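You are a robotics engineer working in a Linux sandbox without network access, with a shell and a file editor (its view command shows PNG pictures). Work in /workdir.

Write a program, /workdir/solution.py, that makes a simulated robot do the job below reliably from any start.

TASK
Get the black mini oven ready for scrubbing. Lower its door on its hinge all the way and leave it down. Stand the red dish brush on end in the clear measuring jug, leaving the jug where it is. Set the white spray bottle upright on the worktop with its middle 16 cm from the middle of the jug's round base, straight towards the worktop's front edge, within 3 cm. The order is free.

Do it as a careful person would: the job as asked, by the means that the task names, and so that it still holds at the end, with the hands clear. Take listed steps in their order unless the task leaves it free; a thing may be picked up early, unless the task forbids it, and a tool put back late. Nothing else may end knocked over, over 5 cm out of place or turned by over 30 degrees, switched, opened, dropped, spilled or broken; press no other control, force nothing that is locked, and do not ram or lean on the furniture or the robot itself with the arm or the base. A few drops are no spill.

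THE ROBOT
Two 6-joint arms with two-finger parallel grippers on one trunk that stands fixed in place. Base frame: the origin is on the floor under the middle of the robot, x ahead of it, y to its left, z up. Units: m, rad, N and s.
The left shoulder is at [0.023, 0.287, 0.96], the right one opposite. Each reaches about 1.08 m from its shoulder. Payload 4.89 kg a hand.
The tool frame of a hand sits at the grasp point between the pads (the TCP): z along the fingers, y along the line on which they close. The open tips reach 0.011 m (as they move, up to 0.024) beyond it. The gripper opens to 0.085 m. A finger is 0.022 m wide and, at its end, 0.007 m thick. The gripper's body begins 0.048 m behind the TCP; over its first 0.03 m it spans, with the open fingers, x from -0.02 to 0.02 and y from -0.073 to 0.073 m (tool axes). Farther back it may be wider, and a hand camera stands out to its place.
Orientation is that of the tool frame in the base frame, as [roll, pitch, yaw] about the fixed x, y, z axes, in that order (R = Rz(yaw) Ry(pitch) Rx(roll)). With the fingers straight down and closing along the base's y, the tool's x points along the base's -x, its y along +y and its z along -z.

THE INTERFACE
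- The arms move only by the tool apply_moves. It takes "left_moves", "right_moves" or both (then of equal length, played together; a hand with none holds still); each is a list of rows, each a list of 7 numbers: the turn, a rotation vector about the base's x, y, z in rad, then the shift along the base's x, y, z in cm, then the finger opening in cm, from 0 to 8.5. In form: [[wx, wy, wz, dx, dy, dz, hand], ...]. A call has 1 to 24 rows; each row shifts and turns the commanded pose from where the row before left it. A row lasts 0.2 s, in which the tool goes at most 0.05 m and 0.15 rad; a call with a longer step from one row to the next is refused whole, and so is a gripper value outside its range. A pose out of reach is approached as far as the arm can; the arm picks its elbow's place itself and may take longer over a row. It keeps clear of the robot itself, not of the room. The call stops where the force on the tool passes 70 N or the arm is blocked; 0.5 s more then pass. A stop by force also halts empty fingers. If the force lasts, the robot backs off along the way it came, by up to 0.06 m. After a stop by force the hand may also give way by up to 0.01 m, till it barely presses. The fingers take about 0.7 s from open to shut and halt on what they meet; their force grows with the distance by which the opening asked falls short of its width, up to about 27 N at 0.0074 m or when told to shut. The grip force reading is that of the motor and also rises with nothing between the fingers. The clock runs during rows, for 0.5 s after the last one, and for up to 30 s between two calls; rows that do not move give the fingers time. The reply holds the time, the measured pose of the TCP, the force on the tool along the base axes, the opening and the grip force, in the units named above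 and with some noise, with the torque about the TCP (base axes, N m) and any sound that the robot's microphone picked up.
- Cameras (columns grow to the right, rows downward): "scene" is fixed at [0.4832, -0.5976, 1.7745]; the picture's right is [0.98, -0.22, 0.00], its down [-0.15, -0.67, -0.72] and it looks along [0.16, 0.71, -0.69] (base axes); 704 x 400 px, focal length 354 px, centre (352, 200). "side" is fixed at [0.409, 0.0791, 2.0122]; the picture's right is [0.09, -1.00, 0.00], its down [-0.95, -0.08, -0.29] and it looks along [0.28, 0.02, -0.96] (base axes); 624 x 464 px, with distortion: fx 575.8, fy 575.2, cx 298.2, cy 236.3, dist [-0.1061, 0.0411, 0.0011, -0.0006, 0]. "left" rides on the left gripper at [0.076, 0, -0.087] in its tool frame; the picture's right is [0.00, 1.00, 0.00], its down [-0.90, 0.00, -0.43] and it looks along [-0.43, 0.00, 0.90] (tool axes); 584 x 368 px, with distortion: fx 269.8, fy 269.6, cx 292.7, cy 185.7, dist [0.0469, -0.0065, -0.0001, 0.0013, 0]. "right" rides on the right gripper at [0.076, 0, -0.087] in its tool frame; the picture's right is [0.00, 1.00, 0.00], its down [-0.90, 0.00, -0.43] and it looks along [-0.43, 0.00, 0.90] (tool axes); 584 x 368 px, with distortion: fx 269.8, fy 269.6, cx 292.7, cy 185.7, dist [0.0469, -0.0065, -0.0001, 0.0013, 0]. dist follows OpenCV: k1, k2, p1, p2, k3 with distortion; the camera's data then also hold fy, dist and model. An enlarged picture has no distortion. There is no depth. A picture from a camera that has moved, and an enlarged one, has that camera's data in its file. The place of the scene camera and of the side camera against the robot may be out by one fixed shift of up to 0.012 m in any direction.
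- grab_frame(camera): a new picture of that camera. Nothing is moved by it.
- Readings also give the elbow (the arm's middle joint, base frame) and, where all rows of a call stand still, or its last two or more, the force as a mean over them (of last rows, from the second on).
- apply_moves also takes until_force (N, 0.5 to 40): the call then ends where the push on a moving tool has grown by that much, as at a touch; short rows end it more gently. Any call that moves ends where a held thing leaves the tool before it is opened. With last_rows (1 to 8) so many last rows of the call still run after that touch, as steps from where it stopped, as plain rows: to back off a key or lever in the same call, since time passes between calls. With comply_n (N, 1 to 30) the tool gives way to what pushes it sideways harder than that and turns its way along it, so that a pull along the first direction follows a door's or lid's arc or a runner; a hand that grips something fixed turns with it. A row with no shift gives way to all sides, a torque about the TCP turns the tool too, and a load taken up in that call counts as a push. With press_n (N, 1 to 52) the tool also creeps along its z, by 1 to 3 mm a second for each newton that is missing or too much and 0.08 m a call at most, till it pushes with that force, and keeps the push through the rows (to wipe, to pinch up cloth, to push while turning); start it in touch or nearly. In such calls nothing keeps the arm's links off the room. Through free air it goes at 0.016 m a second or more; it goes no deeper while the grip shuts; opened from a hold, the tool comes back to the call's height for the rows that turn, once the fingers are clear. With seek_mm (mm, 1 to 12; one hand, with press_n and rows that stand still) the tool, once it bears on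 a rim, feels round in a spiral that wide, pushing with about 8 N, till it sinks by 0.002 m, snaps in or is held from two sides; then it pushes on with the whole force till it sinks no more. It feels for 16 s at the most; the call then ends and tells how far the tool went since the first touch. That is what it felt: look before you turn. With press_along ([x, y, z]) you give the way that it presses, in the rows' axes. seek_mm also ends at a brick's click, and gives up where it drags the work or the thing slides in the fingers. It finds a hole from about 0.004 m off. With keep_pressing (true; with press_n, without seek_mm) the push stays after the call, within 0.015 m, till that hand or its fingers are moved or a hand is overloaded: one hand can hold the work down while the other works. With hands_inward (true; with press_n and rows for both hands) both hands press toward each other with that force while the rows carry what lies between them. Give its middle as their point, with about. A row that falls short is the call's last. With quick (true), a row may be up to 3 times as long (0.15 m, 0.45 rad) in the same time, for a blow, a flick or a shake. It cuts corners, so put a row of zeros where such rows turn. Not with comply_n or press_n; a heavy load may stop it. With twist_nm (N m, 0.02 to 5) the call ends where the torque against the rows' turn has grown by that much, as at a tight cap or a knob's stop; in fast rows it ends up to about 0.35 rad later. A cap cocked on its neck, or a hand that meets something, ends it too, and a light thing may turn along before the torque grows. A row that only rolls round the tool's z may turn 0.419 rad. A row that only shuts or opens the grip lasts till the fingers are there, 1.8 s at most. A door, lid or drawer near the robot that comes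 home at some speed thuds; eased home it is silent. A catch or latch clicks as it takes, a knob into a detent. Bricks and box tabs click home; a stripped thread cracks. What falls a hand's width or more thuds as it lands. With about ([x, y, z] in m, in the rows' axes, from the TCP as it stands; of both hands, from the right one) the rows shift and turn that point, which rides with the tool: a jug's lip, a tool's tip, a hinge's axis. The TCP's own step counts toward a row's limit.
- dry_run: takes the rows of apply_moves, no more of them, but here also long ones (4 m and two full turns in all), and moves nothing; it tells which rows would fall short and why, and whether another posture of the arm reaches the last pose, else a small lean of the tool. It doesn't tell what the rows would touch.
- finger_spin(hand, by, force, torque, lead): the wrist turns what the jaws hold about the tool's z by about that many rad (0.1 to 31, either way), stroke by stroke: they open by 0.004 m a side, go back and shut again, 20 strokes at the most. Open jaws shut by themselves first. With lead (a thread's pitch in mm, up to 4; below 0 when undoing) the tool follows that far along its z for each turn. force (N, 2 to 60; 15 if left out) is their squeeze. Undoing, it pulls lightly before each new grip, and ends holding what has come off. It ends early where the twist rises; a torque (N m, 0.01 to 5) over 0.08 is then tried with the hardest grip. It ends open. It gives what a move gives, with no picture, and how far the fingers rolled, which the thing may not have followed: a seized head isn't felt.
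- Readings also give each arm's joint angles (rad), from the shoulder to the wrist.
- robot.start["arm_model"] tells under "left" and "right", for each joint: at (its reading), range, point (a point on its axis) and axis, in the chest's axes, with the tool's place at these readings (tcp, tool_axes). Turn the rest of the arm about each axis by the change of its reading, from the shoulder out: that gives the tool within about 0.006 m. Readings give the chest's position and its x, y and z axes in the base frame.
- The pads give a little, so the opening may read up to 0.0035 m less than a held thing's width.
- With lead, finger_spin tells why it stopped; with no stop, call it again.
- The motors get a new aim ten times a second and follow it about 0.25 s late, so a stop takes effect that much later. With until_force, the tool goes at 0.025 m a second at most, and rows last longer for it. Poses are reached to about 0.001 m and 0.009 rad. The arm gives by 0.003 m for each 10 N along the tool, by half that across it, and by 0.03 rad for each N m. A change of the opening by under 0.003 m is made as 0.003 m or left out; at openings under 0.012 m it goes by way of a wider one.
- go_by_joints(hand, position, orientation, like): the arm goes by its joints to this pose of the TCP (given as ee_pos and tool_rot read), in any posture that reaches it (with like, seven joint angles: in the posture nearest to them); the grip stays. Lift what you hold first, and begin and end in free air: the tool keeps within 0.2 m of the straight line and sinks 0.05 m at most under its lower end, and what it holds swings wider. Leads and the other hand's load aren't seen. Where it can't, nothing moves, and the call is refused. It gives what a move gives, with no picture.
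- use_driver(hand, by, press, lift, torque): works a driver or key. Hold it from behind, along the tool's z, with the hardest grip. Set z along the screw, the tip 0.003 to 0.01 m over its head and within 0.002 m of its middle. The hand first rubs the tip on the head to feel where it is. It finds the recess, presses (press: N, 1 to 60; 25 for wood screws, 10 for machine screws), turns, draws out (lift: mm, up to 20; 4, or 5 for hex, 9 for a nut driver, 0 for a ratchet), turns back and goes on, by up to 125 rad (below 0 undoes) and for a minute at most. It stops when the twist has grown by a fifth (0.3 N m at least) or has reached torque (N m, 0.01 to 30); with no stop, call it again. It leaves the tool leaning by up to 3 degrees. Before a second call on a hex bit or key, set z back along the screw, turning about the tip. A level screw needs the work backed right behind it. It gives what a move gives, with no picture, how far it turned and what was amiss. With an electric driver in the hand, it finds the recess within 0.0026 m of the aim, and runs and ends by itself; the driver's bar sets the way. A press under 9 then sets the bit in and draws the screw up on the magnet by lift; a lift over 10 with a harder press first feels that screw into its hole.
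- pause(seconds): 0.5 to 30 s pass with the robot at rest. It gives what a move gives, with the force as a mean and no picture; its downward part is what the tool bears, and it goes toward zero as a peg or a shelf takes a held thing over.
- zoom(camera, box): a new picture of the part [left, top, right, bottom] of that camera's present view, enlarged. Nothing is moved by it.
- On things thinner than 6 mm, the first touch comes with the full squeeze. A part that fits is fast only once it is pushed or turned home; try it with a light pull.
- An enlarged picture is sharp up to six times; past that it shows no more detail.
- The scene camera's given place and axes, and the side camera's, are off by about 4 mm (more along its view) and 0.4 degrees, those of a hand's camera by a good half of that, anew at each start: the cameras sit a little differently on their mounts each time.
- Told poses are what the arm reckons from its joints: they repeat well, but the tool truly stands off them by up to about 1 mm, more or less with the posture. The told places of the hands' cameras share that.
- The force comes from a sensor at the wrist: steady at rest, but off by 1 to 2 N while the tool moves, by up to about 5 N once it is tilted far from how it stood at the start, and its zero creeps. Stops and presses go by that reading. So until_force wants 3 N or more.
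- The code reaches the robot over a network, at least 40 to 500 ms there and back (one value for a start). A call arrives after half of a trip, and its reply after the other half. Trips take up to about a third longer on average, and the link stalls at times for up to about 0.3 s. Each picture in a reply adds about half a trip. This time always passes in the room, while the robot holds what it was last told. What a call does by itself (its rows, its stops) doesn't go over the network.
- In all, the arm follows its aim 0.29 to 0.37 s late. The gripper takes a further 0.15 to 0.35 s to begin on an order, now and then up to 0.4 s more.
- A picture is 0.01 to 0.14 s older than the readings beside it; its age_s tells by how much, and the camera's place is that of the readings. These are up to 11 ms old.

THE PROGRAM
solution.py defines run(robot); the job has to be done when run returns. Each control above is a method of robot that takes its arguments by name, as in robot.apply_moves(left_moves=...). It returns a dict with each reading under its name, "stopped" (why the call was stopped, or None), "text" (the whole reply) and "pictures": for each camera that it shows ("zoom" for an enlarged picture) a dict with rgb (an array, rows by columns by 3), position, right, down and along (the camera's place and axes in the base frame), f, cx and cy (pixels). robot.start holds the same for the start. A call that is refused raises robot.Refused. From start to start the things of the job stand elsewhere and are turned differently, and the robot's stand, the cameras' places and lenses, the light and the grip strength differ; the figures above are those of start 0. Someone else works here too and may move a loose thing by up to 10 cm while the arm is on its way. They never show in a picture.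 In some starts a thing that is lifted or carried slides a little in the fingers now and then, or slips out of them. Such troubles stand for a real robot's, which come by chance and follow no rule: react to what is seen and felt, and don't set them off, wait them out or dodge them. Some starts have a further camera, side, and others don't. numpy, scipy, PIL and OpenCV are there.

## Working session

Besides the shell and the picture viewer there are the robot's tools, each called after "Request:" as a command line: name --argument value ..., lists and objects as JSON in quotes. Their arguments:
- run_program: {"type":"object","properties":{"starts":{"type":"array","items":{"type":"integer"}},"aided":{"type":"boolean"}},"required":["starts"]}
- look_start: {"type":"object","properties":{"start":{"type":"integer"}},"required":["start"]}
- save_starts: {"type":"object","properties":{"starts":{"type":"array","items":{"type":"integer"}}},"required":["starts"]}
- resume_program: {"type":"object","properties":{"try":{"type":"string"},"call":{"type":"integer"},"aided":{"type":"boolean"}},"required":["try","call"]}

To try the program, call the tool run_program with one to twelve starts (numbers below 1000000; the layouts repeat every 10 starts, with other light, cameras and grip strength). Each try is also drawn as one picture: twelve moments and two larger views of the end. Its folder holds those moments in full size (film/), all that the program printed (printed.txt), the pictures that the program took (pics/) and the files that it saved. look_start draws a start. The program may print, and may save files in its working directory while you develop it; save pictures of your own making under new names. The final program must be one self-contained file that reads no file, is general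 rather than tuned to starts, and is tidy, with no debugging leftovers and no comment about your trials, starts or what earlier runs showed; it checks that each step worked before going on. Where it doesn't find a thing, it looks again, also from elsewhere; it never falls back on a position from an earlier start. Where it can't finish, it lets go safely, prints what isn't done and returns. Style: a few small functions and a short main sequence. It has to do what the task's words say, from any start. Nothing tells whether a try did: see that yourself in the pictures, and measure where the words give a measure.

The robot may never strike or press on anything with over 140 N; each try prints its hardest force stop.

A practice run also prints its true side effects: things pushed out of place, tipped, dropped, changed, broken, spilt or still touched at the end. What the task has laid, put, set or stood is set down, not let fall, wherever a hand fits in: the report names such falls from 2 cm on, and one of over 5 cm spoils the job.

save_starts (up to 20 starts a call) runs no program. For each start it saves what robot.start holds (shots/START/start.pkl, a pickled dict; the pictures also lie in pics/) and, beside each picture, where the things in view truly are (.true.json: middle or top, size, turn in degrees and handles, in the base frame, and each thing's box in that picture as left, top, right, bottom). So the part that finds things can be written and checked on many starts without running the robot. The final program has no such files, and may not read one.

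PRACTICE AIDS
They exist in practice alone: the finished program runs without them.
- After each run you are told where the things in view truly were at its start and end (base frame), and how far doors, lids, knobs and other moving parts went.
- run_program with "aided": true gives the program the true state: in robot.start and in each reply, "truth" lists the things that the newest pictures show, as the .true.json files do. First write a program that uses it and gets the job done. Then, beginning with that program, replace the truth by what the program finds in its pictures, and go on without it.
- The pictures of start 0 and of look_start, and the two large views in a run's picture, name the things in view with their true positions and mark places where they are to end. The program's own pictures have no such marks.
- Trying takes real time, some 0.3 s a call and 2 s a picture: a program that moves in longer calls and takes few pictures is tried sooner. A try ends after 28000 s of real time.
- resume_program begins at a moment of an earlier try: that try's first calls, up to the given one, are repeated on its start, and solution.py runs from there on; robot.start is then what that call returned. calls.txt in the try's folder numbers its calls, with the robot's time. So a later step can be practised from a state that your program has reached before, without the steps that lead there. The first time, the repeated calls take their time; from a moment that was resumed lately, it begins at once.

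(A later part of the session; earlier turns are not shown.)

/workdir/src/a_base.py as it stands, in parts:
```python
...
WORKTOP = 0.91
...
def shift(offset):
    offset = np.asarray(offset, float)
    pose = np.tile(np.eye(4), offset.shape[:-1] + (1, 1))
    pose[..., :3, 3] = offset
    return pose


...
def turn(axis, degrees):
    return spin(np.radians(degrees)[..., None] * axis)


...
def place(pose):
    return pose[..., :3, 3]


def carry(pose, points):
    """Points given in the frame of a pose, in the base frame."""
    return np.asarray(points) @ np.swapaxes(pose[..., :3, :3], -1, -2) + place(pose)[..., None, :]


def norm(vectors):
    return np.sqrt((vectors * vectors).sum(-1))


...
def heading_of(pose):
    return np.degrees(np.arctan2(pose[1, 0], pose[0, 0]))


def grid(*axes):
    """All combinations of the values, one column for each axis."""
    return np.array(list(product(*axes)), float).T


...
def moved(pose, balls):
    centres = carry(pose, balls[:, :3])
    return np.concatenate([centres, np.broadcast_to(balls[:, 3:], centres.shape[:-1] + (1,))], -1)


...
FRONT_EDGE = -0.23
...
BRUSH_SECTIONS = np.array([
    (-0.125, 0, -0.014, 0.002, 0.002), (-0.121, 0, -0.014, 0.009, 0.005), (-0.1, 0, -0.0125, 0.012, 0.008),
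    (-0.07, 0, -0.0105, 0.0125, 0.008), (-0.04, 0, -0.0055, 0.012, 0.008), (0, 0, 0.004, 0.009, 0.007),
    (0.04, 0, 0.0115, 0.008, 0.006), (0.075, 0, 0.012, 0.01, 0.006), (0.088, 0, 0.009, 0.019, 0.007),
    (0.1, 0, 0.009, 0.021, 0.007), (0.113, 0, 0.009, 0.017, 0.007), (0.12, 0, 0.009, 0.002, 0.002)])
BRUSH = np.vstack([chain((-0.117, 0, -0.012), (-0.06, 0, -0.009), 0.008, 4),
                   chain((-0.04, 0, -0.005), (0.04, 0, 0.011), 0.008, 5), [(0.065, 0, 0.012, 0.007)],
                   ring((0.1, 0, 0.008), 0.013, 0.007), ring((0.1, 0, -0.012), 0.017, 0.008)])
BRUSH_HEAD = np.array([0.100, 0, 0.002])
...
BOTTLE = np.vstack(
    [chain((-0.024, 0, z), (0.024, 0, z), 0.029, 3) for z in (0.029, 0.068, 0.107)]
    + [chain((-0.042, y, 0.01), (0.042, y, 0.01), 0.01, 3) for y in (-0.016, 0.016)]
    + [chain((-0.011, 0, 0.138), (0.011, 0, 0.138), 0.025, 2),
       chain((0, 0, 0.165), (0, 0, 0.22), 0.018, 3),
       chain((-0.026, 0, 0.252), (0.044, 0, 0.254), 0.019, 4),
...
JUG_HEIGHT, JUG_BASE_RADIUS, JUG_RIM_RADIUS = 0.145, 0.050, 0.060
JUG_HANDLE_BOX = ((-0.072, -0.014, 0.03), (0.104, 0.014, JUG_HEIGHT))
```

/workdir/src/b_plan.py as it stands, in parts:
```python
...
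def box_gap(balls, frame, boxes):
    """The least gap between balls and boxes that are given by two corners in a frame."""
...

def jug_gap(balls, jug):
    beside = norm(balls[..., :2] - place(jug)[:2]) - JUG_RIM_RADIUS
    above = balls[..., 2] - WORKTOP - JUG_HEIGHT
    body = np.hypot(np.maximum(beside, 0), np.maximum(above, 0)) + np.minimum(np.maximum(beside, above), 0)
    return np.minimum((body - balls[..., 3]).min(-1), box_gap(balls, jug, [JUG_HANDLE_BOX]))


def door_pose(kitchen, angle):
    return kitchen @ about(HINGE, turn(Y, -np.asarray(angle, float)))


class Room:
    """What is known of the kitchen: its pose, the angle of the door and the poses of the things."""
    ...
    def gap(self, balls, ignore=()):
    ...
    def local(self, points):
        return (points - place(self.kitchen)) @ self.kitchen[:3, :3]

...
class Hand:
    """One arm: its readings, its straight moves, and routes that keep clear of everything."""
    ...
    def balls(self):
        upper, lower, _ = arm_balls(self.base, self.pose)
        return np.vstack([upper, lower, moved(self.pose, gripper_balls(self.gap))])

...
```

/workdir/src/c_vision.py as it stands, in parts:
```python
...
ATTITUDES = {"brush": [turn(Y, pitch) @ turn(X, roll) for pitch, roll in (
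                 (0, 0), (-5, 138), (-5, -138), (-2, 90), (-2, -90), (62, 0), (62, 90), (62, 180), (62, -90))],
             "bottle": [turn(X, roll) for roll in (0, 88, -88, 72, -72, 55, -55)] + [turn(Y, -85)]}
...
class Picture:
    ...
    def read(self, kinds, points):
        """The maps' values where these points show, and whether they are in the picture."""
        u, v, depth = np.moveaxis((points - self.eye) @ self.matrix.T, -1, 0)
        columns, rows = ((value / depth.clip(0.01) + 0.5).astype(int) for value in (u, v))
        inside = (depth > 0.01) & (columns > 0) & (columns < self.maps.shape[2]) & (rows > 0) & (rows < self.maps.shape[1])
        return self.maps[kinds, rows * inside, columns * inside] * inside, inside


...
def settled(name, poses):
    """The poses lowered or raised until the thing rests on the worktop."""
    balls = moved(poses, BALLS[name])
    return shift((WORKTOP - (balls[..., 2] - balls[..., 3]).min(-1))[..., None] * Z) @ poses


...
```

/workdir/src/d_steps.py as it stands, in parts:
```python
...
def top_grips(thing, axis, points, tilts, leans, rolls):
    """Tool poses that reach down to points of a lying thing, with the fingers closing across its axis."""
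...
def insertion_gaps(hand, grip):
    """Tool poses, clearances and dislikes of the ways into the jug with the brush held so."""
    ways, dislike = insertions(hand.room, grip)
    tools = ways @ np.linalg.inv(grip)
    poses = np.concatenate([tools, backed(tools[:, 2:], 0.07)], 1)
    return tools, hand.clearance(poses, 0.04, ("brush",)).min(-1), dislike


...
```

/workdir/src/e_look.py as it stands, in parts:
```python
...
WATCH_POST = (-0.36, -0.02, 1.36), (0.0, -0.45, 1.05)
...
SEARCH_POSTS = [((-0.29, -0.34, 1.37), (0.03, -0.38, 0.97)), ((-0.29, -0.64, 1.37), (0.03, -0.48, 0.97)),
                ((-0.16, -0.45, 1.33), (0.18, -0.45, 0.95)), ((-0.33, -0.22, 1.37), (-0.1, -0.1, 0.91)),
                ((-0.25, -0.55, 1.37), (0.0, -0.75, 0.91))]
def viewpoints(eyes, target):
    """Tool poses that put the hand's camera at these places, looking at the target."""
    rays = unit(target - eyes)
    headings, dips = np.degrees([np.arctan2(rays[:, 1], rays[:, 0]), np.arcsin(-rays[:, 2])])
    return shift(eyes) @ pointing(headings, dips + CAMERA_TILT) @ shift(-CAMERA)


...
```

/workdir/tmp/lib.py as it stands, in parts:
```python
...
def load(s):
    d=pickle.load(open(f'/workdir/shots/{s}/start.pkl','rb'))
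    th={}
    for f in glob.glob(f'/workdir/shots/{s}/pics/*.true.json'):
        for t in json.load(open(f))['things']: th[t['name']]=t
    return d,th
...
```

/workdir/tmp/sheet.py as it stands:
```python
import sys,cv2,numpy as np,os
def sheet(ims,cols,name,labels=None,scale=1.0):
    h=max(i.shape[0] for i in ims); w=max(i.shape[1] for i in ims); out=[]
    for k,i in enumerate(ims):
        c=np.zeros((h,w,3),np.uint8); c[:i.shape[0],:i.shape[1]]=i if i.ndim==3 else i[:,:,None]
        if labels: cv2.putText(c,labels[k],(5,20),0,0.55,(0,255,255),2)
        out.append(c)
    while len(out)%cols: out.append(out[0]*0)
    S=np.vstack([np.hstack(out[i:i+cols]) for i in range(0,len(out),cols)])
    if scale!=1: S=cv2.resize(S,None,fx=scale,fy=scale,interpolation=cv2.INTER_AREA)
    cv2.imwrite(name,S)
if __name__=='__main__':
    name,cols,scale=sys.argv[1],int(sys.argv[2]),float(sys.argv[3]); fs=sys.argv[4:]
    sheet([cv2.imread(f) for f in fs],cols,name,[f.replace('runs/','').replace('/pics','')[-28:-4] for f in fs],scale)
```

```bash
cd /workdir && cat tmp/V.py tmp/data.py; ls runs/014_start34 | grep -v pkl; python3 - <<'E'
import pickle,glob
d=pickle.load(open(sorted(glob.glob('runs/014_start34/d03*.pkl'))[5],'rb'))
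print(d['truth']['dish brush'])
E
```

```text
import sys; sys.path.insert(0,'/workdir/tmp')
from data import *
import os
exec(''.join(open('/workdir/src/'+f).read() for f in ('a_base.py','b_plan.py','params.py','c_vision.py','d_steps.py') if os.path.exists('/workdir/src/'+f)))
np.set_printoptions(precision=4, suppress=True, linewidth=200)
LOG=[]
def log(*a): LOG.append(' '.join(str(round(float(x),3) if isinstance(x,(float,np.floating)) else np.round(x,3) if isinstance(x,np.ndarray) else x) for x in a))
def room_of(d):
    room=Room(); room.kitchen=shift([*d['truth']['mini oven door']['pivot'][:2],0]); room.door=d['truth']['mini oven door']['now']; return room
def true_pose(d,name):
    T=d['truth']
    if name=='brush': b=T['dish brush']; return shift(b['centre'])@turn(Z,b['yaw'])
    if name=='bottle': b=T['spray bottle']; return shift([*b['centre'][:2],b['centre'][2]-0.135])@turn(Z,b['yaw']+180)@shift([-0.0035,0,0])
    b=T['jug']; return shift([*b['top'][:2],WORKTOP])@turn(Z,b['yaw'])
BASE={'left':np.array([0.023,0.287,0.96]),'right':np.array([0.023,-0.287,0.96])}
def arm_of(d,side):
    h=d['hands'][side]; u,l,_=arm_balls(BASE[side],h['pose']); return np.vstack([u,l,moved(h['pose'],gripper_balls(h['gap']))])
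def pic(d):
    h=d['hands'][d['side']]; f=gripper_balls(h['gap']); f=f[f[:,3]<0.015]*[1,1,1,1.25]
    return Picture(d['cam'],room_of(d).kitchen,np.vstack([arm_of(d,'left' if d['side']=='right' else 'right'),moved(h['pose'],f)]))
def und(d):
    c=d['cam']; K=np.array([[c['f'],0,c['cx']],[0,c.get('fy',c['f']),c['cy']],[0,0,1]]); return cv2.undistort(c['rgb'][:,:,::-1].copy(),K,np.array(c.get('dist',[0]*5),float))
def uv(p,P):
    q=(P-p.eye)@p.matrix.T; return q[...,:2]/np.maximum(q[...,2:],0.01)
def dots(im,p,P,col,s=1,r=1):
    for u,v in uv(p,P).reshape(-1,2):
        if abs(u)<3000 and abs(v)<3000: cv2.circle(im,(int((u+0.5)*s),int((v+0.5)*s)),r,col,-1)
def draw_outline(im,p,pose,o,s=1):
    P=carry(pose,o[:,:3]); right=unit(np.cross(P-p.eye,o[:,3:6]@pose[:3,:3].T))
    dots(im,p,P+o[:,[6]]*right,(0,0,255),s); dots(im,p,P+o[:,[7]]*right,(0,200,0),s)
def draw_skin(im,p,pose,name,room,s=1):
    pa=unhidden(p,room,name,pose); P=carry(pose,pa[:,:3]); w=((p.eye-P)*(pa[:,3:6]@pose[:3,:3].T)).sum(-1); dots(im,p,P[w>0],(0,255,0),s,1 if s>1 else 0)
import sys,pickle,cv2,glob,numpy as np,re
sys.path.insert(0,'/workdir/tmp')
from sheet import sheet
def rec(f):
    d=pickle.load(open(f,'rb')); d['cam']['rgb']=cv2.imdecode(d['cam']['png'],1); d['f']=f; d['name']=f.split('start')[1].replace('.pkl',''); return d
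def files(pat,runs='008'): return sorted(glob.glob(f'/workdir/runs/{runs}_start*/d*{pat}.pkl'))
def surveys(runs='008'):
    for f0 in files('survey0',runs):
        dr=f0.rsplit('/',1)[0]; n=int(f0.split('/d')[-1][:3])
        g=[glob.glob(f'{dr}/d{k:03d}*.pkl') for k in range(n,n+4)]
        yield [rec(x[0]) for x in g if x and re.search('survey|watch',x[0])][:3]
def pairs(pat,runs='008'):
    for f in files('left_'+pat,runs):
        dr=f.rsplit('/',1)[0]; n=int(f.split('/d')[-1][:3]); g=glob.glob(f'{dr}/d{n+1:03d}_right*.pkl')
        if g: yield rec(f),rec(g[0])
calls.txt
film
film.png
log.txt
pics
printed.txt
solution.py
{'name': 'dish brush', 'centre': [0.626, 0.156, 0.93], 'size': [0.25, 0.05, 0.039], 'yaw': 147.0, 'tilt': 0, 'foot_top_z': [0.91, 0.949], 'handles': [[0.681, 0.122, 0.923]]}
```

```bash
cd /workdir && cat > tmp/sl.py <<'E'
import sys; sys.path.insert(0,'/workdir/tmp')
from V import *
for run in sys.argv[1:]:
    print('==',run)
    for f in sorted(glob.glob(f'/workdir/runs/{run}/d*_right_*.pkl')):
        d=pickle.load(open(f,'rb')); h=d['hands']['right']
        if h['held']=='brush' or d['tag']=='closein':
            b=d['truth']['dish brush']; T=np.linalg.inv(h['pose'])
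            c=carry(T,[b['centre']])[0]; hd=carry(T,b['handles'])[0]
            print(f.split('/')[-1][:22], 'fresh' if 'dish brush' in d['fresh'] else 'old  ', h['held'], round(h['gap'],4), 'centre in tool',np.round(c*1000), 'handle',np.round(hd*1000), 'tcp z',round(h['pose'][2,3],3))
E
python3 tmp/sl.py 014_start32 014_start34 014_start37
```

```text
== 014_start32
d018_right_closein.pkl fresh None 0.0504 centre in tool [ 83.   0. 121.] handle [ 18.   1. 111.] tcp z 1.025
d020_right_closein.pkl fresh None 0.0499 centre in tool [84. -0. 71.] handle [19.  1. 61.] tcp z 0.977
d022_right_anythingshi fresh brush 0.0247 centre in tool [80. -1. 30.] handle [16.  0. 19.] tcp z 0.977
d025_right_anythingshi fresh brush 0.0247 centre in tool [81. -0. 30.] handle [16.  1. 19.] tcp z 0.991
d027_right_anythingshi fresh brush 0.0247 centre in tool [81. -1. 31.] handle [16.  0. 20.] tcp z 1.004
d029_right_anythingshi fresh brush 0.0247 centre in tool [80. -1. 31.] handle [16.  0. 19.] tcp z 1.062
d031_right_anythingshi fresh brush 0.0228 centre in tool [ 37. -13. 236.] handle [-21. -42. 237.] tcp z 1.121
d046_right_closein.pkl fresh None 0.0504 centre in tool [ 67.   9. 166.] handle [ 16.   4. 126.] tcp z 1.007
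d048_right_closein.pkl fresh None 0.0504 centre in tool [ 66.   6. 115.] handle [14.  2. 74.] tcp z 0.966
d050_right_anythingshi fresh brush 0.0156 centre in tool [54.  1. 90.] handle [12.  2. 41.] tcp z 0.978
d053_right_anythingshi fresh brush 0.0161 centre in tool [ 34.   6. 108.] handle [-16.  12.  66.] tcp z 0.985
d066_right_closein.pkl fresh None 0.0504 centre in tool [ 68.   6. 161.] handle [ 16.   2. 121.] tcp z 1.006
d068_right_closein.pkl fresh None 0.0504 centre in tool [ 68.   9. 113.] handle [17.  4. 73.] tcp z 0.968
d081_right_closein.pkl fresh None 0.0504 centre in tool [ 78. -13. 145.] handle [ 20.  -2. 118.] tcp z 1.018
d083_right_closein.pkl fresh None 0.0504 centre in tool [ 75. -12.  97.] handle [18. -4. 68.] tcp z 0.973
d085_right_anythingshi fresh brush 0.0161 centre in tool [79.  2. 57.] handle [21.  1. 29.] tcp z 0.978
d088_right_anythingshi fresh brush 0.0161 centre in tool [79.  2. 57.] handle [21.  2. 28.] tcp z 0.99
d090_right_anythingshi fresh brush 0.0161 centre in tool [79.  2. 57.] handle [20.  1. 29.] tcp z 1.066
d092_right_anythingshi fresh brush 0.0161 centre in tool [79.  1. 57.] handle [20.  1. 29.] tcp z 1.141
d094_right_anythingshi fresh brush 0.0161 centre in tool [79.  1. 58.] handle [20.  2. 29.] tcp z 1.217
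d097_right_anythingshi fresh brush 0.0161 centre in tool [79.  1. 57.] handle [20.  1. 29.] tcp z 1.277
d099_right_anythingshi fresh brush 0.0161 centre in tool [79.  0. 58.] handle [20.  1. 30.] tcp z 1.304
d101_right_anythingshi fresh brush 0.0161 centre in tool [83.  0. 57.] handle [24.  1. 30.] tcp z 1.298
d119_right_closein.pkl fresh None 0.0463 centre in tool [-144.   83.  -68.] handle [ -94.   77. -107.] tcp z 1.139
d121_right_closein.pkl fresh None 0.0463 centre in tool [-142.   85. -117.] handle [ -92.   78. -157.] tcp z 1.12
== 014_start34
d018_right_closein.pkl fresh None 0.0504 centre in tool [-32.  -2.  99.] handle [-97.  -1. 106.] tcp z 1.029
d020_right_closein.pkl fresh None 0.0504 centre in tool [-31.  -4.  50.] handle [-96.  -3.  57.] tcp z 0.98
d035_right_closein.pkl fresh None 0.0504 centre in tool [-33.  -1.  99.] handle [-98.   1. 106.] tcp z 1.029
d037_right_closein.pkl fresh None 0.0504 centre in tool [-32.  -4.  50.] handle [-97.  -3.  57.] tcp z 0.98
d039_right_anythingshi fresh brush 0.016 centre in tool [-28.  -2.  19.] handle [-89.  -0.  40.] tcp z 0.98
d043_right_anythingshi fresh brush 0.016 centre in tool [-27.  -1.  20.] handle [-88.  -1.  45.] tcp z 0.996
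d045_right_anythingshi fresh brush 0.016 centre in tool [-27.  -1.  20.] handle [-87.  -0.  44.] tcp z 0.975
d047_right_anythingshi fresh brush 0.016 centre in tool [-28.  -1.  19.] handle [-89.  -0.  43.] tcp z 0.978
d062_right_closein.pkl fresh None 0.0504 centre in tool [ 80.   1. 125.] handle [ 16.  -0. 115.] tcp z 1.028
d064_right_closein.pkl fresh None 0.0504 centre in tool [87. -1. 77.] handle [22. -2. 66.] tcp z 0.98
d079_right_closein.pkl fresh None 0.0504 centre in tool [ 83.   2. 126.] handle [ 18.   2. 115.] tcp z 1.027
d081_right_closein.pkl fresh None 0.0504 centre in tool [85. -1. 75.] handle [20. -2. 65.] tcp z 0.98
d094_right_closein.pkl fresh None 0.0501 centre in tool [ 0. -1. 98.] handle [-55.  -0. 132.] tcp z 1.019
d096_right_closein.pkl fresh None 0.0501 centre in tool [ 0. -4. 50.] handle [-55.  -3.  84.] tcp z 0.976
d098_right_anythingshi fresh brush 0.0204 centre in tool [ 0. -1.  9.] handle [-56.   1.  42.] tcp z 0.978
d102_right_anythingshi fresh brush 0.0204 centre in tool [ 1. -1.  9.] handle [-56.   1.  42.] tcp z 0.978
d104_right_anythingshi fresh brush 0.0204 centre in tool [ 1. -1.  9.] handle [-55.   0.  42.] tcp z 0.978
d106_right_anythingshi fresh brush 0.0204 centre in tool [-0. -1.  9.] handle [-56.   0.  43.] tcp z 0.979
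d110_right_anythingshi fresh brush 0.0204 centre in tool [ 1. -1.  9.] handle [-56.   0.  42.] tcp z 0.969
d131_right_closein.pkl fresh None 0.0464 centre in tool [-205. -237.   42.] handle [-210. -172.   47.] tcp z 1.137
d133_right_closein.pkl fresh None 0.0464 centre in tool [-209. -237.  -16.] handle [-213. -172.   -8.] tcp z 1.121
== 014_start37
d016_right_closein.pkl fresh None 0.0504 centre in tool [ 85.  -2. 121.] handle [ 21.  -1. 111.] tcp z 1.025
d018_right_closein.pkl fresh None 0.05 centre in tool [85. -3. 71.] handle [21. -2. 61.] tcp z 0.976
d031_right_closein.pkl fresh None 0.0504 centre in tool [ 85.  -3. 123.] handle [ 20.  -2. 112.] tcp z 1.026
d033_right_closein.pkl fresh None 0.0504 centre in tool [86. -2. 71.] handle [21. -2. 60.] tcp z 0.976
d035_right_anythingshi fresh brush 0.0248 centre in tool [84. -2. 30.] handle [19.  0. 20.] tcp z 0.978
d039_right_anythingshi fresh brush 0.0248 centre in tool [84. -1. 31.] handle [20. -0. 20.] tcp z 0.98
d041_right_anythingshi fresh brush 0.0248 centre in tool [84. -2. 31.] handle [19. -0. 20.] tcp z 1.06
d043_right_anythingshi fresh brush 0.0248 centre in tool [84. -1. 30.] handle [20. -0. 20.] tcp z 1.142
d045_right_anythingshi fresh brush 0.0248 centre in tool [85. -2. 30.] handle [21.  0. 20.] tcp z 1.222
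d060_right_closein.pkl fresh None 0.05 centre in tool [ 85.   0. 122.] handle [ 21.   1. 112.] tcp z 1.025
d062_right_closein.pkl fresh None 0.05 centre in tool [85. -1. 71.] handle [21. -0. 61.] tcp z 0.976
d064_right_anythingshi fresh brush 0.0248 centre in tool [84. -1. 32.] handle [20.  0. 21.] tcp z 0.978
d067_right_anythingshi fresh brush 0.0248 centre in tool [84. -1. 32.] handle [20. -0. 21.] tcp z 1.003
d069_right_anythingshi fresh brush 0.0248 centre in tool [84. -2. 31.] handle [20. -0. 22.] tcp z 1.026
d071_right_anythingshi fresh brush 0.0248 centre in tool [84. -1. 32.] handle [20.  0. 21.] tcp z 1.095
d073_right_anythingshi fresh brush 0.0248 centre in tool [85. -2. 32.] handle [20. -0. 21.] tcp z 1.163
d075_right_anythingshi fresh brush 0.0248 centre in tool [85. -1. 31.] handle [20. -1. 21.] tcp z 1.232
d077_right_anythingshi fresh brush 0.0248 centre in tool [85. -0. 31.] handle [21.  0. 21.] tcp z 1.302
d079_right_anythingshi fresh brush 0.0248 centre in tool [85. -2. 32.] handle [20. -0. 21.] tcp z 1.294
d099_right_closein.pkl fresh None 0.0464 centre in tool [-150.   84.  -72.] handle [-104.   94. -117.] tcp z 1.139
d101_right_closein.pkl fresh None 0.0464 centre in tool [-150.   87. -122.] handle [-103.   97. -167.] tcp z 1.121
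```

```bash
cd /workdir && cat tmp/fake.py; cat tmp/t1.py
```

```text
import sys,pickle,numpy as np,copy
sys.path.insert(0,'/workdir/tmp'); sys.path.insert(0,'/workdir')
from lib import load
from scipy.spatial.transform import Rotation as Rot
class Fake:
    """kinematic stand-in"""
    class Refused(Exception): pass
    def __init__(s,n):
        s.start,s.th=load(n); s.start['truth']=list(s.th.values()); s.s=dict(s.start); s.s['text']=''; s.s['stopped']=None; s.hands=[]
    def apply_moves(s,left_moves=None,right_moves=None,**kw):
        s.s['stopped']=None
        for side,rows in (('left',left_moves),('right',right_moves)):
            for r in rows or []:
                assert len(rows)<=24 and np.linalg.norm(r[:3])<=0.15 and np.linalg.norm(r[3:6])<=5
                s.s[side+'_ee_pos']=np.add(s.s[side+'_ee_pos'],np.array(r[3:6])/100)
                s.s[side+'_tool_rot']=(Rot.from_rotvec(r[:3])*Rot.from_euler('xyz',s.s[side+'_tool_rot'])).as_euler('xyz')
                z=s.s[side+'_ee_pos']
                s.s[side+'_finger_gap']=max(r[6]/100, 0.024 if z[2]<1 or abs(s.s[side+'_finger_gap']-0.024)<1e-6 else 0.012 if z[2]>1.13 and s.s[side+'_finger_gap']<0.041 and abs(s.s[side+'_finger_gap']-0.03)>1e-6 else 0.03) if r[6]<1 else r[6]/100
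            if rows and kw.get('until_force')==4 and abs(rows[0][5]+0.39)<0.03:
                s.s['stopped']='touch'; s.s[side+'_ee_pos']=s.s[side+'_ee_pos']+[0,0,0.02]
        return dict(s.s)
    def grab_frame(s,**k): return dict(s.s)
    zoom=dry_run=pause=grab_frame
from fake import *
import solution as S, time, traceback
quiet='-q' in sys.argv
out=[]
def lg(*a):
    if a[0] in ('move','fingers','snap','floor','','look','  truth','TODO','insertion'): return
    if a[0]=='route': a=a[:6]
    out.append(' '.join(str(round(float(x),3) if isinstance(x,(float,np.floating)) else x) for x in a))
S.log=lg; S.print=lambda *a:None
def scenario(r,rng):
    """random layout like the seen ones"""
    T=r.th; px=rng.choice([.627,.677,.727,.777,.827]); py=rng.choice([.22,.27,.32,.37]); K=np.array([px,py,0]); T['mini oven door']['pivot']=[px,py,.932]
    room=S.Room(); room.kitchen=S.shift(K)
    while True:
        j=K+[rng.uniform(.02,.2),rng.uniform(-.56,-.38),.91]; b=K+[rng.uniform(.08,.22),rng.uniform(-.5,-.28),.91]; c=K+[rng.uniform(-.16,.05),rng.uniform(-.52,-.12),.93]; yaw=rng.uniform(-180,180)
        room.things={'jug':S.shift(j)@S.turn(S.Z,-90)}
        bp=S.shift(b)@S.turn(S.Z,90)
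        if room.gap(S.moved(bp,S.BOTTLE),('worktop',))<0.012: continue
        room.things['bottle']=bp
        if room.gap(S.moved(S.shift(c)@S.turn(S.Z,yaw),S.BRUSH),('worktop',))<0.008: continue
        break
    T['jug']['top']=list(j); T['spray bottle']['centre']=list(b); T['dish brush']['centre']=list(c); T['dish brush']['yaw']=yaw
    out.append(f'K {px} {py} jug {np.round(j-K,3)[:2]} bottle {np.round(b-K,3)[:2]} brush {np.round(c-K,3)[:2]} {yaw:.0f}')
first=True
def adopt(hand):
    if not hand.room.things: a0(hand)
    return {'jug','brush','bottle'}
a0=S.adopt; S.adopt=adopt
for n in [int(a) for a in sys.argv[1:] if a[0]!='-']:
    out.clear(); t=time.time(); r=Fake(n%20); S.TRUTH.clear()
    if n>=20: scenario(r,np.random.default_rng(n))
    try: S.run(r)
    except S.Trouble as e: out.append('TROUBLE FATAL '+str(e))
    bad=any('TROUBLE' in o for o in out)
    print('==',n,round(time.time()-t,1),'BAD' if bad else 'ok')
    if bad or not quiet: print('\n'.join('   '+o for o in out[:22] if not(quiet and o.startswith('route') and float(o.split()[3])>0.009)))
```

```bash
cd /workdir && cat > tmp/P.py <<'E'
import sys; sys.path.insert(0,'/workdir/tmp')
import numpy as np, pickle, glob, time
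exec(''.join(open('/workdir/src/'+f).read() for f in ('a_base.py','b_plan.py','c_vision.py','d_steps.py','e_look.py','f_job.py')))
np.set_printoptions(precision=3, suppress=True, linewidth=200)
LOG=[]
def log(*a): LOG.append(' '.join(str(round(float(x),3) if isinstance(x,(float,np.floating)) else np.round(x,3) if isinstance(x,np.ndarray) else x) for x in a))
class R0:
    start=pickle.load(open('/workdir/shots/0/start.pkl','rb'))
def layout(n):
    f=sorted(glob.glob(f'/workdir/runs/01[34]_start3{n}/d006*.pkl'))[0]; T=pickle.load(open(f,'rb'))['truth']
    room=Room(); room.kitchen=shift([*T['mini oven door']['pivot'][:2],0])
    b=T['dish brush']; room.things['brush']=shift(b['centre'])@turn(Z,b['yaw'])
    b=T['spray bottle']; room.things['bottle']=shift([*b['centre'][:2],WORKTOP])@turn(Z,b['yaw']+180)@shift([-0.0035,0,0])
    b=T['jug']; room.things['jug']=shift([*b['top'][:2],WORKTOP])@turn(Z,b['yaw'])
    return room
def random_layout(seed):
    rng=np.random.default_rng(seed)
    K=np.array([rng.uniform(.62,.83),rng.uniform(.21,.38),0]); room=Room(); room.kitchen=shift(K)
    while True:
        j=K+[rng.uniform(.05,.2),rng.uniform(-.56,-.42),.91]; b=K+[rng.uniform(.1,.22),rng.uniform(-.4,-.28),.91]; c=K+[rng.uniform(-.16,.05),rng.uniform(-.52,-.12),.93]; yaw=rng.uniform(-180,180)
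        room.things={'jug':shift(j)@turn(Z,-90+rng.uniform(-10,10))}
        bp=shift(b)@turn(Z,90)
        if room.gap(moved(bp,BOTTLE),('worktop',))<0.012: continue
        room.things['bottle']=bp
        cp=shift(c)@turn(Z,yaw)
        if room.gap(moved(cp,BRUSH),('worktop',))<0.008 or room.local(moved(cp,BRUSH)[:,:3])[:,0].min()<FRONT_EDGE: continue
        room.things['brush']=cp; return room
def hands(room):
    right,left=Hand(R0,'right',room),Hand(R0,'left',room); right.other,left.other=left,right
    for h,post in ((left,WATCH_POST),(right,SEARCH_POSTS[1])):
        eye,target=carry(room.kitchen,post); h.pose=viewpoints(eye[None],target)[0]
    return right,left
E
cat > tmp/i1.py <<'E'
exec(open('/workdir/tmp/P.py').read())
rooms=[layout(n) for n in range(10)]
for n,room in enumerate(rooms):
    print(n,place(room.kitchen)[:2],{k:(np.round(room.local(place(v))[:2],3).tolist(),round(heading_of(v))) for k,v in room.things.items()})
for spot in (-0.083,-0.063,-0.05,-0.04,-0.03,-0.02):
  for tilt in (0,15,28,40):
    res=[]
    for room in rooms:
        right,left=hands(room); brush=room.things['brush']
        pts=np.array([[spot,0,np.interp(spot,BRUSH_SECTIONS[:,0],BRUSH_SECTIONS[:,2])]])
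        g=top_grips(brush,X,pts,np.array([tilt]),np.array([0.]),np.array([0.]))[0]
        grip=np.linalg.inv(g)@brush
        res.append(insertion_gaps(right,grip)[1].max())
    print(spot,tilt,np.round(np.array(res)*1000).astype(int), carry(grip,pts))
E
python3 tmp/i1.py
```

```text
0 [0.727 0.27 ] {'brush': ([-0.136, -0.44], 104), 'bottle': ([0.132, -0.32], 90), 'jug': ([0.03, -0.405], -90)}
1 [0.777 0.27 ] {'brush': ([-0.164, -0.433], 121), 'bottle': ([0.109, -0.32], 90), 'jug': ([0.023, -0.468], -90)}
2 [0.777 0.27 ] {'brush': ([-0.147, -0.283], 36), 'bottle': ([0.168, -0.31], 90), 'jug': ([0.107, -0.487], -90)}
3 [0.827 0.27 ] {'brush': ([0.024, -0.373], 140), 'bottle': ([0.197, -0.414], 90), 'jug': ([0.103, -0.598], -90)}
4 [0.727 0.32 ] {'brush': ([-0.102, -0.169], 147), 'bottle': ([0.192, -0.288], 90), 'jug': ([0.162, -0.476], -90)}
5 [0.727 0.32 ] {'brush': ([-0.046, -0.362], -167), 'bottle': ([0.198, -0.482], 90), 'jug': ([0.081, -0.507], -90)}
6 [0.777 0.37 ] {'brush': ([-0.021, -0.488], -126), 'bottle': ([0.199, -0.288], 90), 'jug': ([0.156, -0.498], -90)}
7 [0.777 0.32 ] {'brush': ([-0.055, -0.496], -117), 'bottle': ([0.193, -0.304], 90), 'jug': ([0.157, -0.498], -90)}
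8 [0.627 0.32 ] {'brush': ([-0.097, -0.427], 61), 'bottle': ([0.187, -0.283], 90), 'jug': ([0.078, -0.504], -90)}
9 [0.827 0.22 ] {'brush': ([-0.098, -0.259], 65), 'bottle': ([0.2, -0.347], 90), 'jug': ([0.141, -0.533], -90)}
-0.083 0 [23 24 23 23 23 23 23 23 23 23] [[-0.     0.     0.017]]
-0.083 15 [44 45 45 45 44 44 44 45 44 45] [[0.   0.   0.02]]
-0.083 28 [50 50 50 47 48 50 48 48 48 48] [[0.    0.    0.022]]
-0.083 40 [53 53 40 42 10 49 14 13 49 21] [[0.    0.    0.025]]
-0.063 0 [18 18 18 20 18 18 18 18 18 20] [[-0.     0.     0.015]]
-0.063 15 [24 24 24 24 24 24 24 24 24 24] [[0.    0.    0.018]]
-0.063 28 [30 30 30 28 30 30 30 30 30 30] [[0.   0.   0.02]]
-0.063 40 [33 33 32 30 25 32 29 28 32 30] [[-0.     0.     0.022]]
-0.05 0 [ 6  6  6 11  6  6  6  6  6 11] [[-0.     0.     0.013]]
-0.05 15 [12 12 12 12 12 12 12 12 12 12] [[0.    0.    0.016]]
-0.05 28 [17 17 17 15 17 17 17 17 17 17] [[-0.     0.     0.018]]
-0.05 40 [19 19 19 16 19 19 19 19 19 19] [[-0.    -0.     0.019]]
-0.04 0 [1 1 2 2 1 1 1 2 1 2] [[-0.    -0.     0.012]]
-0.04 15 [3 3 3 3 3 3 3 3 3 3] [[0.    0.    0.014]]
-0.04 28 [6 6 6 4 6 6 6 6 6 6] [[-0.    -0.     0.016]]
-0.04 40 [8 8 8 7 8 8 8 8 8 8] [[ 0.    -0.     0.017]]
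-0.03 0 [-7 -7 -6 -6 -7 -7 -7 -6 -7 -6] [[-0.     0.     0.009]]
-0.03 15 [-4 -4 -4 -4 -4 -4 -4 -4 -4 -4] [[0.    0.    0.012]]
-0.03 28 [-4 -4 -4 -4 -4 -4 -4 -4 -4 -4] [[0.    0.    0.013]]
-0.03 40 [-3 -3 -3 -3 -3 -3 -3 -3 -3 -3] [[-0.     0.     0.014]]
-0.02 0 [-14 -14 -14 -14 -14 -14 -14 -14 -14 -14] [[-0.     0.     0.007]]
-0.02 15 [-13 -13 -13 -13 -13 -13 -13 -13 -13 -13] [[0.    0.    0.009]]
-0.02 28 [-13 -13 -13 -13 -13 -13 -13 -13 -13 -13] [[ 0.   -0.    0.01]]
-0.02 40 [-13 -13 -13 -13 -13 -13 -13 -13 -13 -13] [[0.    0.    0.011]]
```

```bash
cd /workdir && cp -r src old/src_ctx3 && python3 - <<'E'
import re
p='src/b_plan.py'; s=open(p).read()
old=s[s.index('def jug_gap'):s.index('def door_pose')]
new='''def jug_gap(balls, jug):
    """The least gap to the jug's wall and handle; only the top of its hollow counts as free."""
    beside = norm(balls[..., :2] - place(jug)[:2]) - JUG_RIM_RADIUS
    above = balls[..., 2] - WORKTOP - JUG_HEIGHT
    wall = np.hypot(beside, above.clip(0))
    body = np.where(beside < 0, np.minimum(wall, np.maximum(beside, above + 0.04)), wall)
    return np.minimum((body - balls[..., 3]).min(-1), box_gap(balls, jug, [JUG_HANDLE_BOX]))


'''
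open(p,'w').write(s.replace(old,new))
E
cat > tmp/i1.py <<'E'
exec(open('/workdir/tmp/P.py').read())
rooms=[layout(n) for n in range(10)]
def insertions(room, grip):
    jug = place(room.things["jug"])
    bottle_side = np.sign(room.local(place(room.things.get("bottle", room.kitchen)))[1] - room.local(jug)[1])
    headings, leans = grid(range(-60, 76, 15), (0, -35, 35))
    axes = turn(Z, heading_of(room.kitchen) - 90 * bottle_side + leans)[:, :3, 1]
    roll = np.degrees(np.arctan2(grip[2, 1], -grip[2, 2]))
    upright = turn(Z, headings + 180) @ turn(Y, 90) @ turn(X, -roll) @ shift(-BRUSH_HEAD)
    ways = [shift(jug + (height + 0.029) * Z) @ turn(axes, slant) @ upright
            for height, slant in ((JUG_HEIGHT + 0.025, S), (0, S), (0, S))]
    return np.stack(ways, 1), 4e-5 * (abs(headings - 10) + abs(leans))
for S in (6,10,14):
 print('slant',S)
 for spot in (-0.05,-0.04,-0.03,-0.02):
  for tilt in (10,20,30):
    res=[]
    for room in rooms:
        right,left=hands(room); brush=room.things['brush']
        pts=np.array([[spot,0,np.interp(spot,BRUSH_SECTIONS[:,0],BRUSH_SECTIONS[:,2])]])
        g=top_grips(brush,X,pts,np.array([tilt]),np.array([0.]),np.array([0.]))[0]
        grip=np.linalg.inv(g)@brush
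        res.append(insertion_gaps(right,grip)[1].max())
    print(spot,tilt,np.round(np.array(res)*1000).astype(int), carry(grip,pts))
for att in ATTITUDES['brush'][:5]:
    p=settled('brush',att); print(np.round((carry(p,BRUSH_SECTIONS[:,:3])[:,2]-WORKTOP)*1000))
print(BRUSH_SECTIONS[:,0])
E
python3 tmp/i1.py
```

```text
slant 6
-0.05 10 [21 21 21 21 21 21 21 21 21 21] [[-0.     0.     0.015]]
-0.05 20 [25 25 25 23 25 25 25 25 25 25] [[0.    0.    0.017]]
-0.05 30 [27 27 27 26 27 27 27 27 27 26] [[-0.     0.     0.018]]
-0.04 10 [12 12 12 12 12 12 12 12 12 12] [[0.    0.    0.013]]
-0.04 20 [15 15 15 15 15 15 15 15 15 15] [[-0.    -0.     0.015]]
-0.04 30 [16 16 16 16 16 16 16 16 16 16] [[-0.    -0.     0.016]]
-0.03 10 [2 2 2 2 2 2 2 2 2 2] [[0.    0.    0.011]]
-0.03 20 [4 4 4 4 4 4 4 4 4 4] [[-0.     0.     0.012]]
-0.03 30 [7 7 7 4 7 7 7 7 7 5] [[0.    0.    0.013]]
-0.02 10 [-8 -8 -8 -3 -8 -8 -8 -8 -8 -8] [[0.    0.    0.008]]
-0.02 20 [-2 -2 -2 -2 -4 -2 -4 -4 -2 -4] [[0.   0.   0.01]]
-0.02 30 [ 3  3  3 -2  3  3  3  3  3 -1] [[0.    0.    0.011]]
slant 10
-0.05 10 [18 18 18 18 18 18 18 18 18 18] [[-0.     0.     0.015]]
-0.05 20 [22 22 22 21 22 22 22 22 22 22] [[0.    0.    0.017]]
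-0.05 30 [25 25 25 23 25 25 25 25 25 24] [[-0.     0.     0.018]]
-0.04 10 [ 9 10 10 10 10 10 10 10  9 10] [[0.    0.    0.013]]
-0.04 20 [12 12 12 11 13 12 13 12 12 12] [[-0.    -0.     0.015]]
-0.04 30 [16 16 16 12 16 16 14 14 16 13] [[-0.    -0.     0.016]]
-0.03 10 [0 0 0 0 0 0 0 0 0 0] [[0.    0.    0.011]]
-0.03 20 [4 4 4 4 5 4 5 4 4 4] [[-0.     0.     0.012]]
-0.03 30 [5 5 5 5 5 5 5 5 5 5] [[0.    0.    0.013]]
-0.02 10 [-5 -5 -5 -3 -5 -5 -5 -5 -5 -5] [[0.    0.    0.008]]
-0.02 20 [-3 -3 -3 -3 -6 -3 -6 -6 -3 -6] [[0.   0.   0.01]]
-0.02 30 [-2 -2 -2 -3 -2 -2  3 -2 -2 -2] [[0.    0.    0.011]]
slant 14
-0.05 10 [14 15 14 14 14 14 14 14 14 14] [[-0.     0.     0.015]]
-0.05 20 [19 19 19 18 19 19 19 19 19 19] [[0.    0.    0.017]]
-0.05 30 [22 21 21 19 22 21 22 22 21 21] [[-0.     0.     0.018]]
-0.04 10 [7 7 5 7 5 7 4 4 7 5] [[0.    0.    0.013]]
-0.04 20 [9 9 9 8 9 9 9 9 9 9] [[-0.    -0.     0.015]]
-0.04 30 [11 10 10 10 11 10 11 11 10 10] [[-0.    -0.     0.016]]
-0.03 10 [-2 -2 -2 -2 -2 -2 -2 -2 -2 -2] [[0.    0.    0.011]]
-0.03 20 [-1 -1 -1 -1 -1 -1 -1 -1 -1 -1] [[-0.     0.     0.012]]
-0.03 30 [2 0 0 0 2 0 2 2 0 0] [[0.    0.    0.013]]
-0.02 10 [-4 -4 -4 -4 -5 -4 -5 -5 -4 -5] [[0.    0.    0.008]]
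-0.02 20 [-3 -3 -3 -3 -6 -3 -6 -6 -3 -6] [[0.   0.   0.01]]
-0.02 30 [-3 -3 -3 -3 -6 -3 -6 -6 -3 -6] [[0.    0.    0.011]]
[ 6.  6.  8. 10. 15. 24. 31. 32. 29. 29. 29. 29.]
[12. 12. 13. 14. 13. 10.  8. 10. 14. 15. 16. 16.]
[12. 12. 13. 14. 13. 10.  8. 10. 14. 15. 16. 16.]
[15. 15. 16. 17. 18. 20. 21. 22. 23. 23. 23. 24.]
[15. 15. 16. 17. 18. 20. 21. 22. 23. 23. 23. 24.]
[-0.125 -0.121 -0.1   -0.07  -0.04   0.     0.04   0.075  0.088  0.1    0.113  0.12 ]
```

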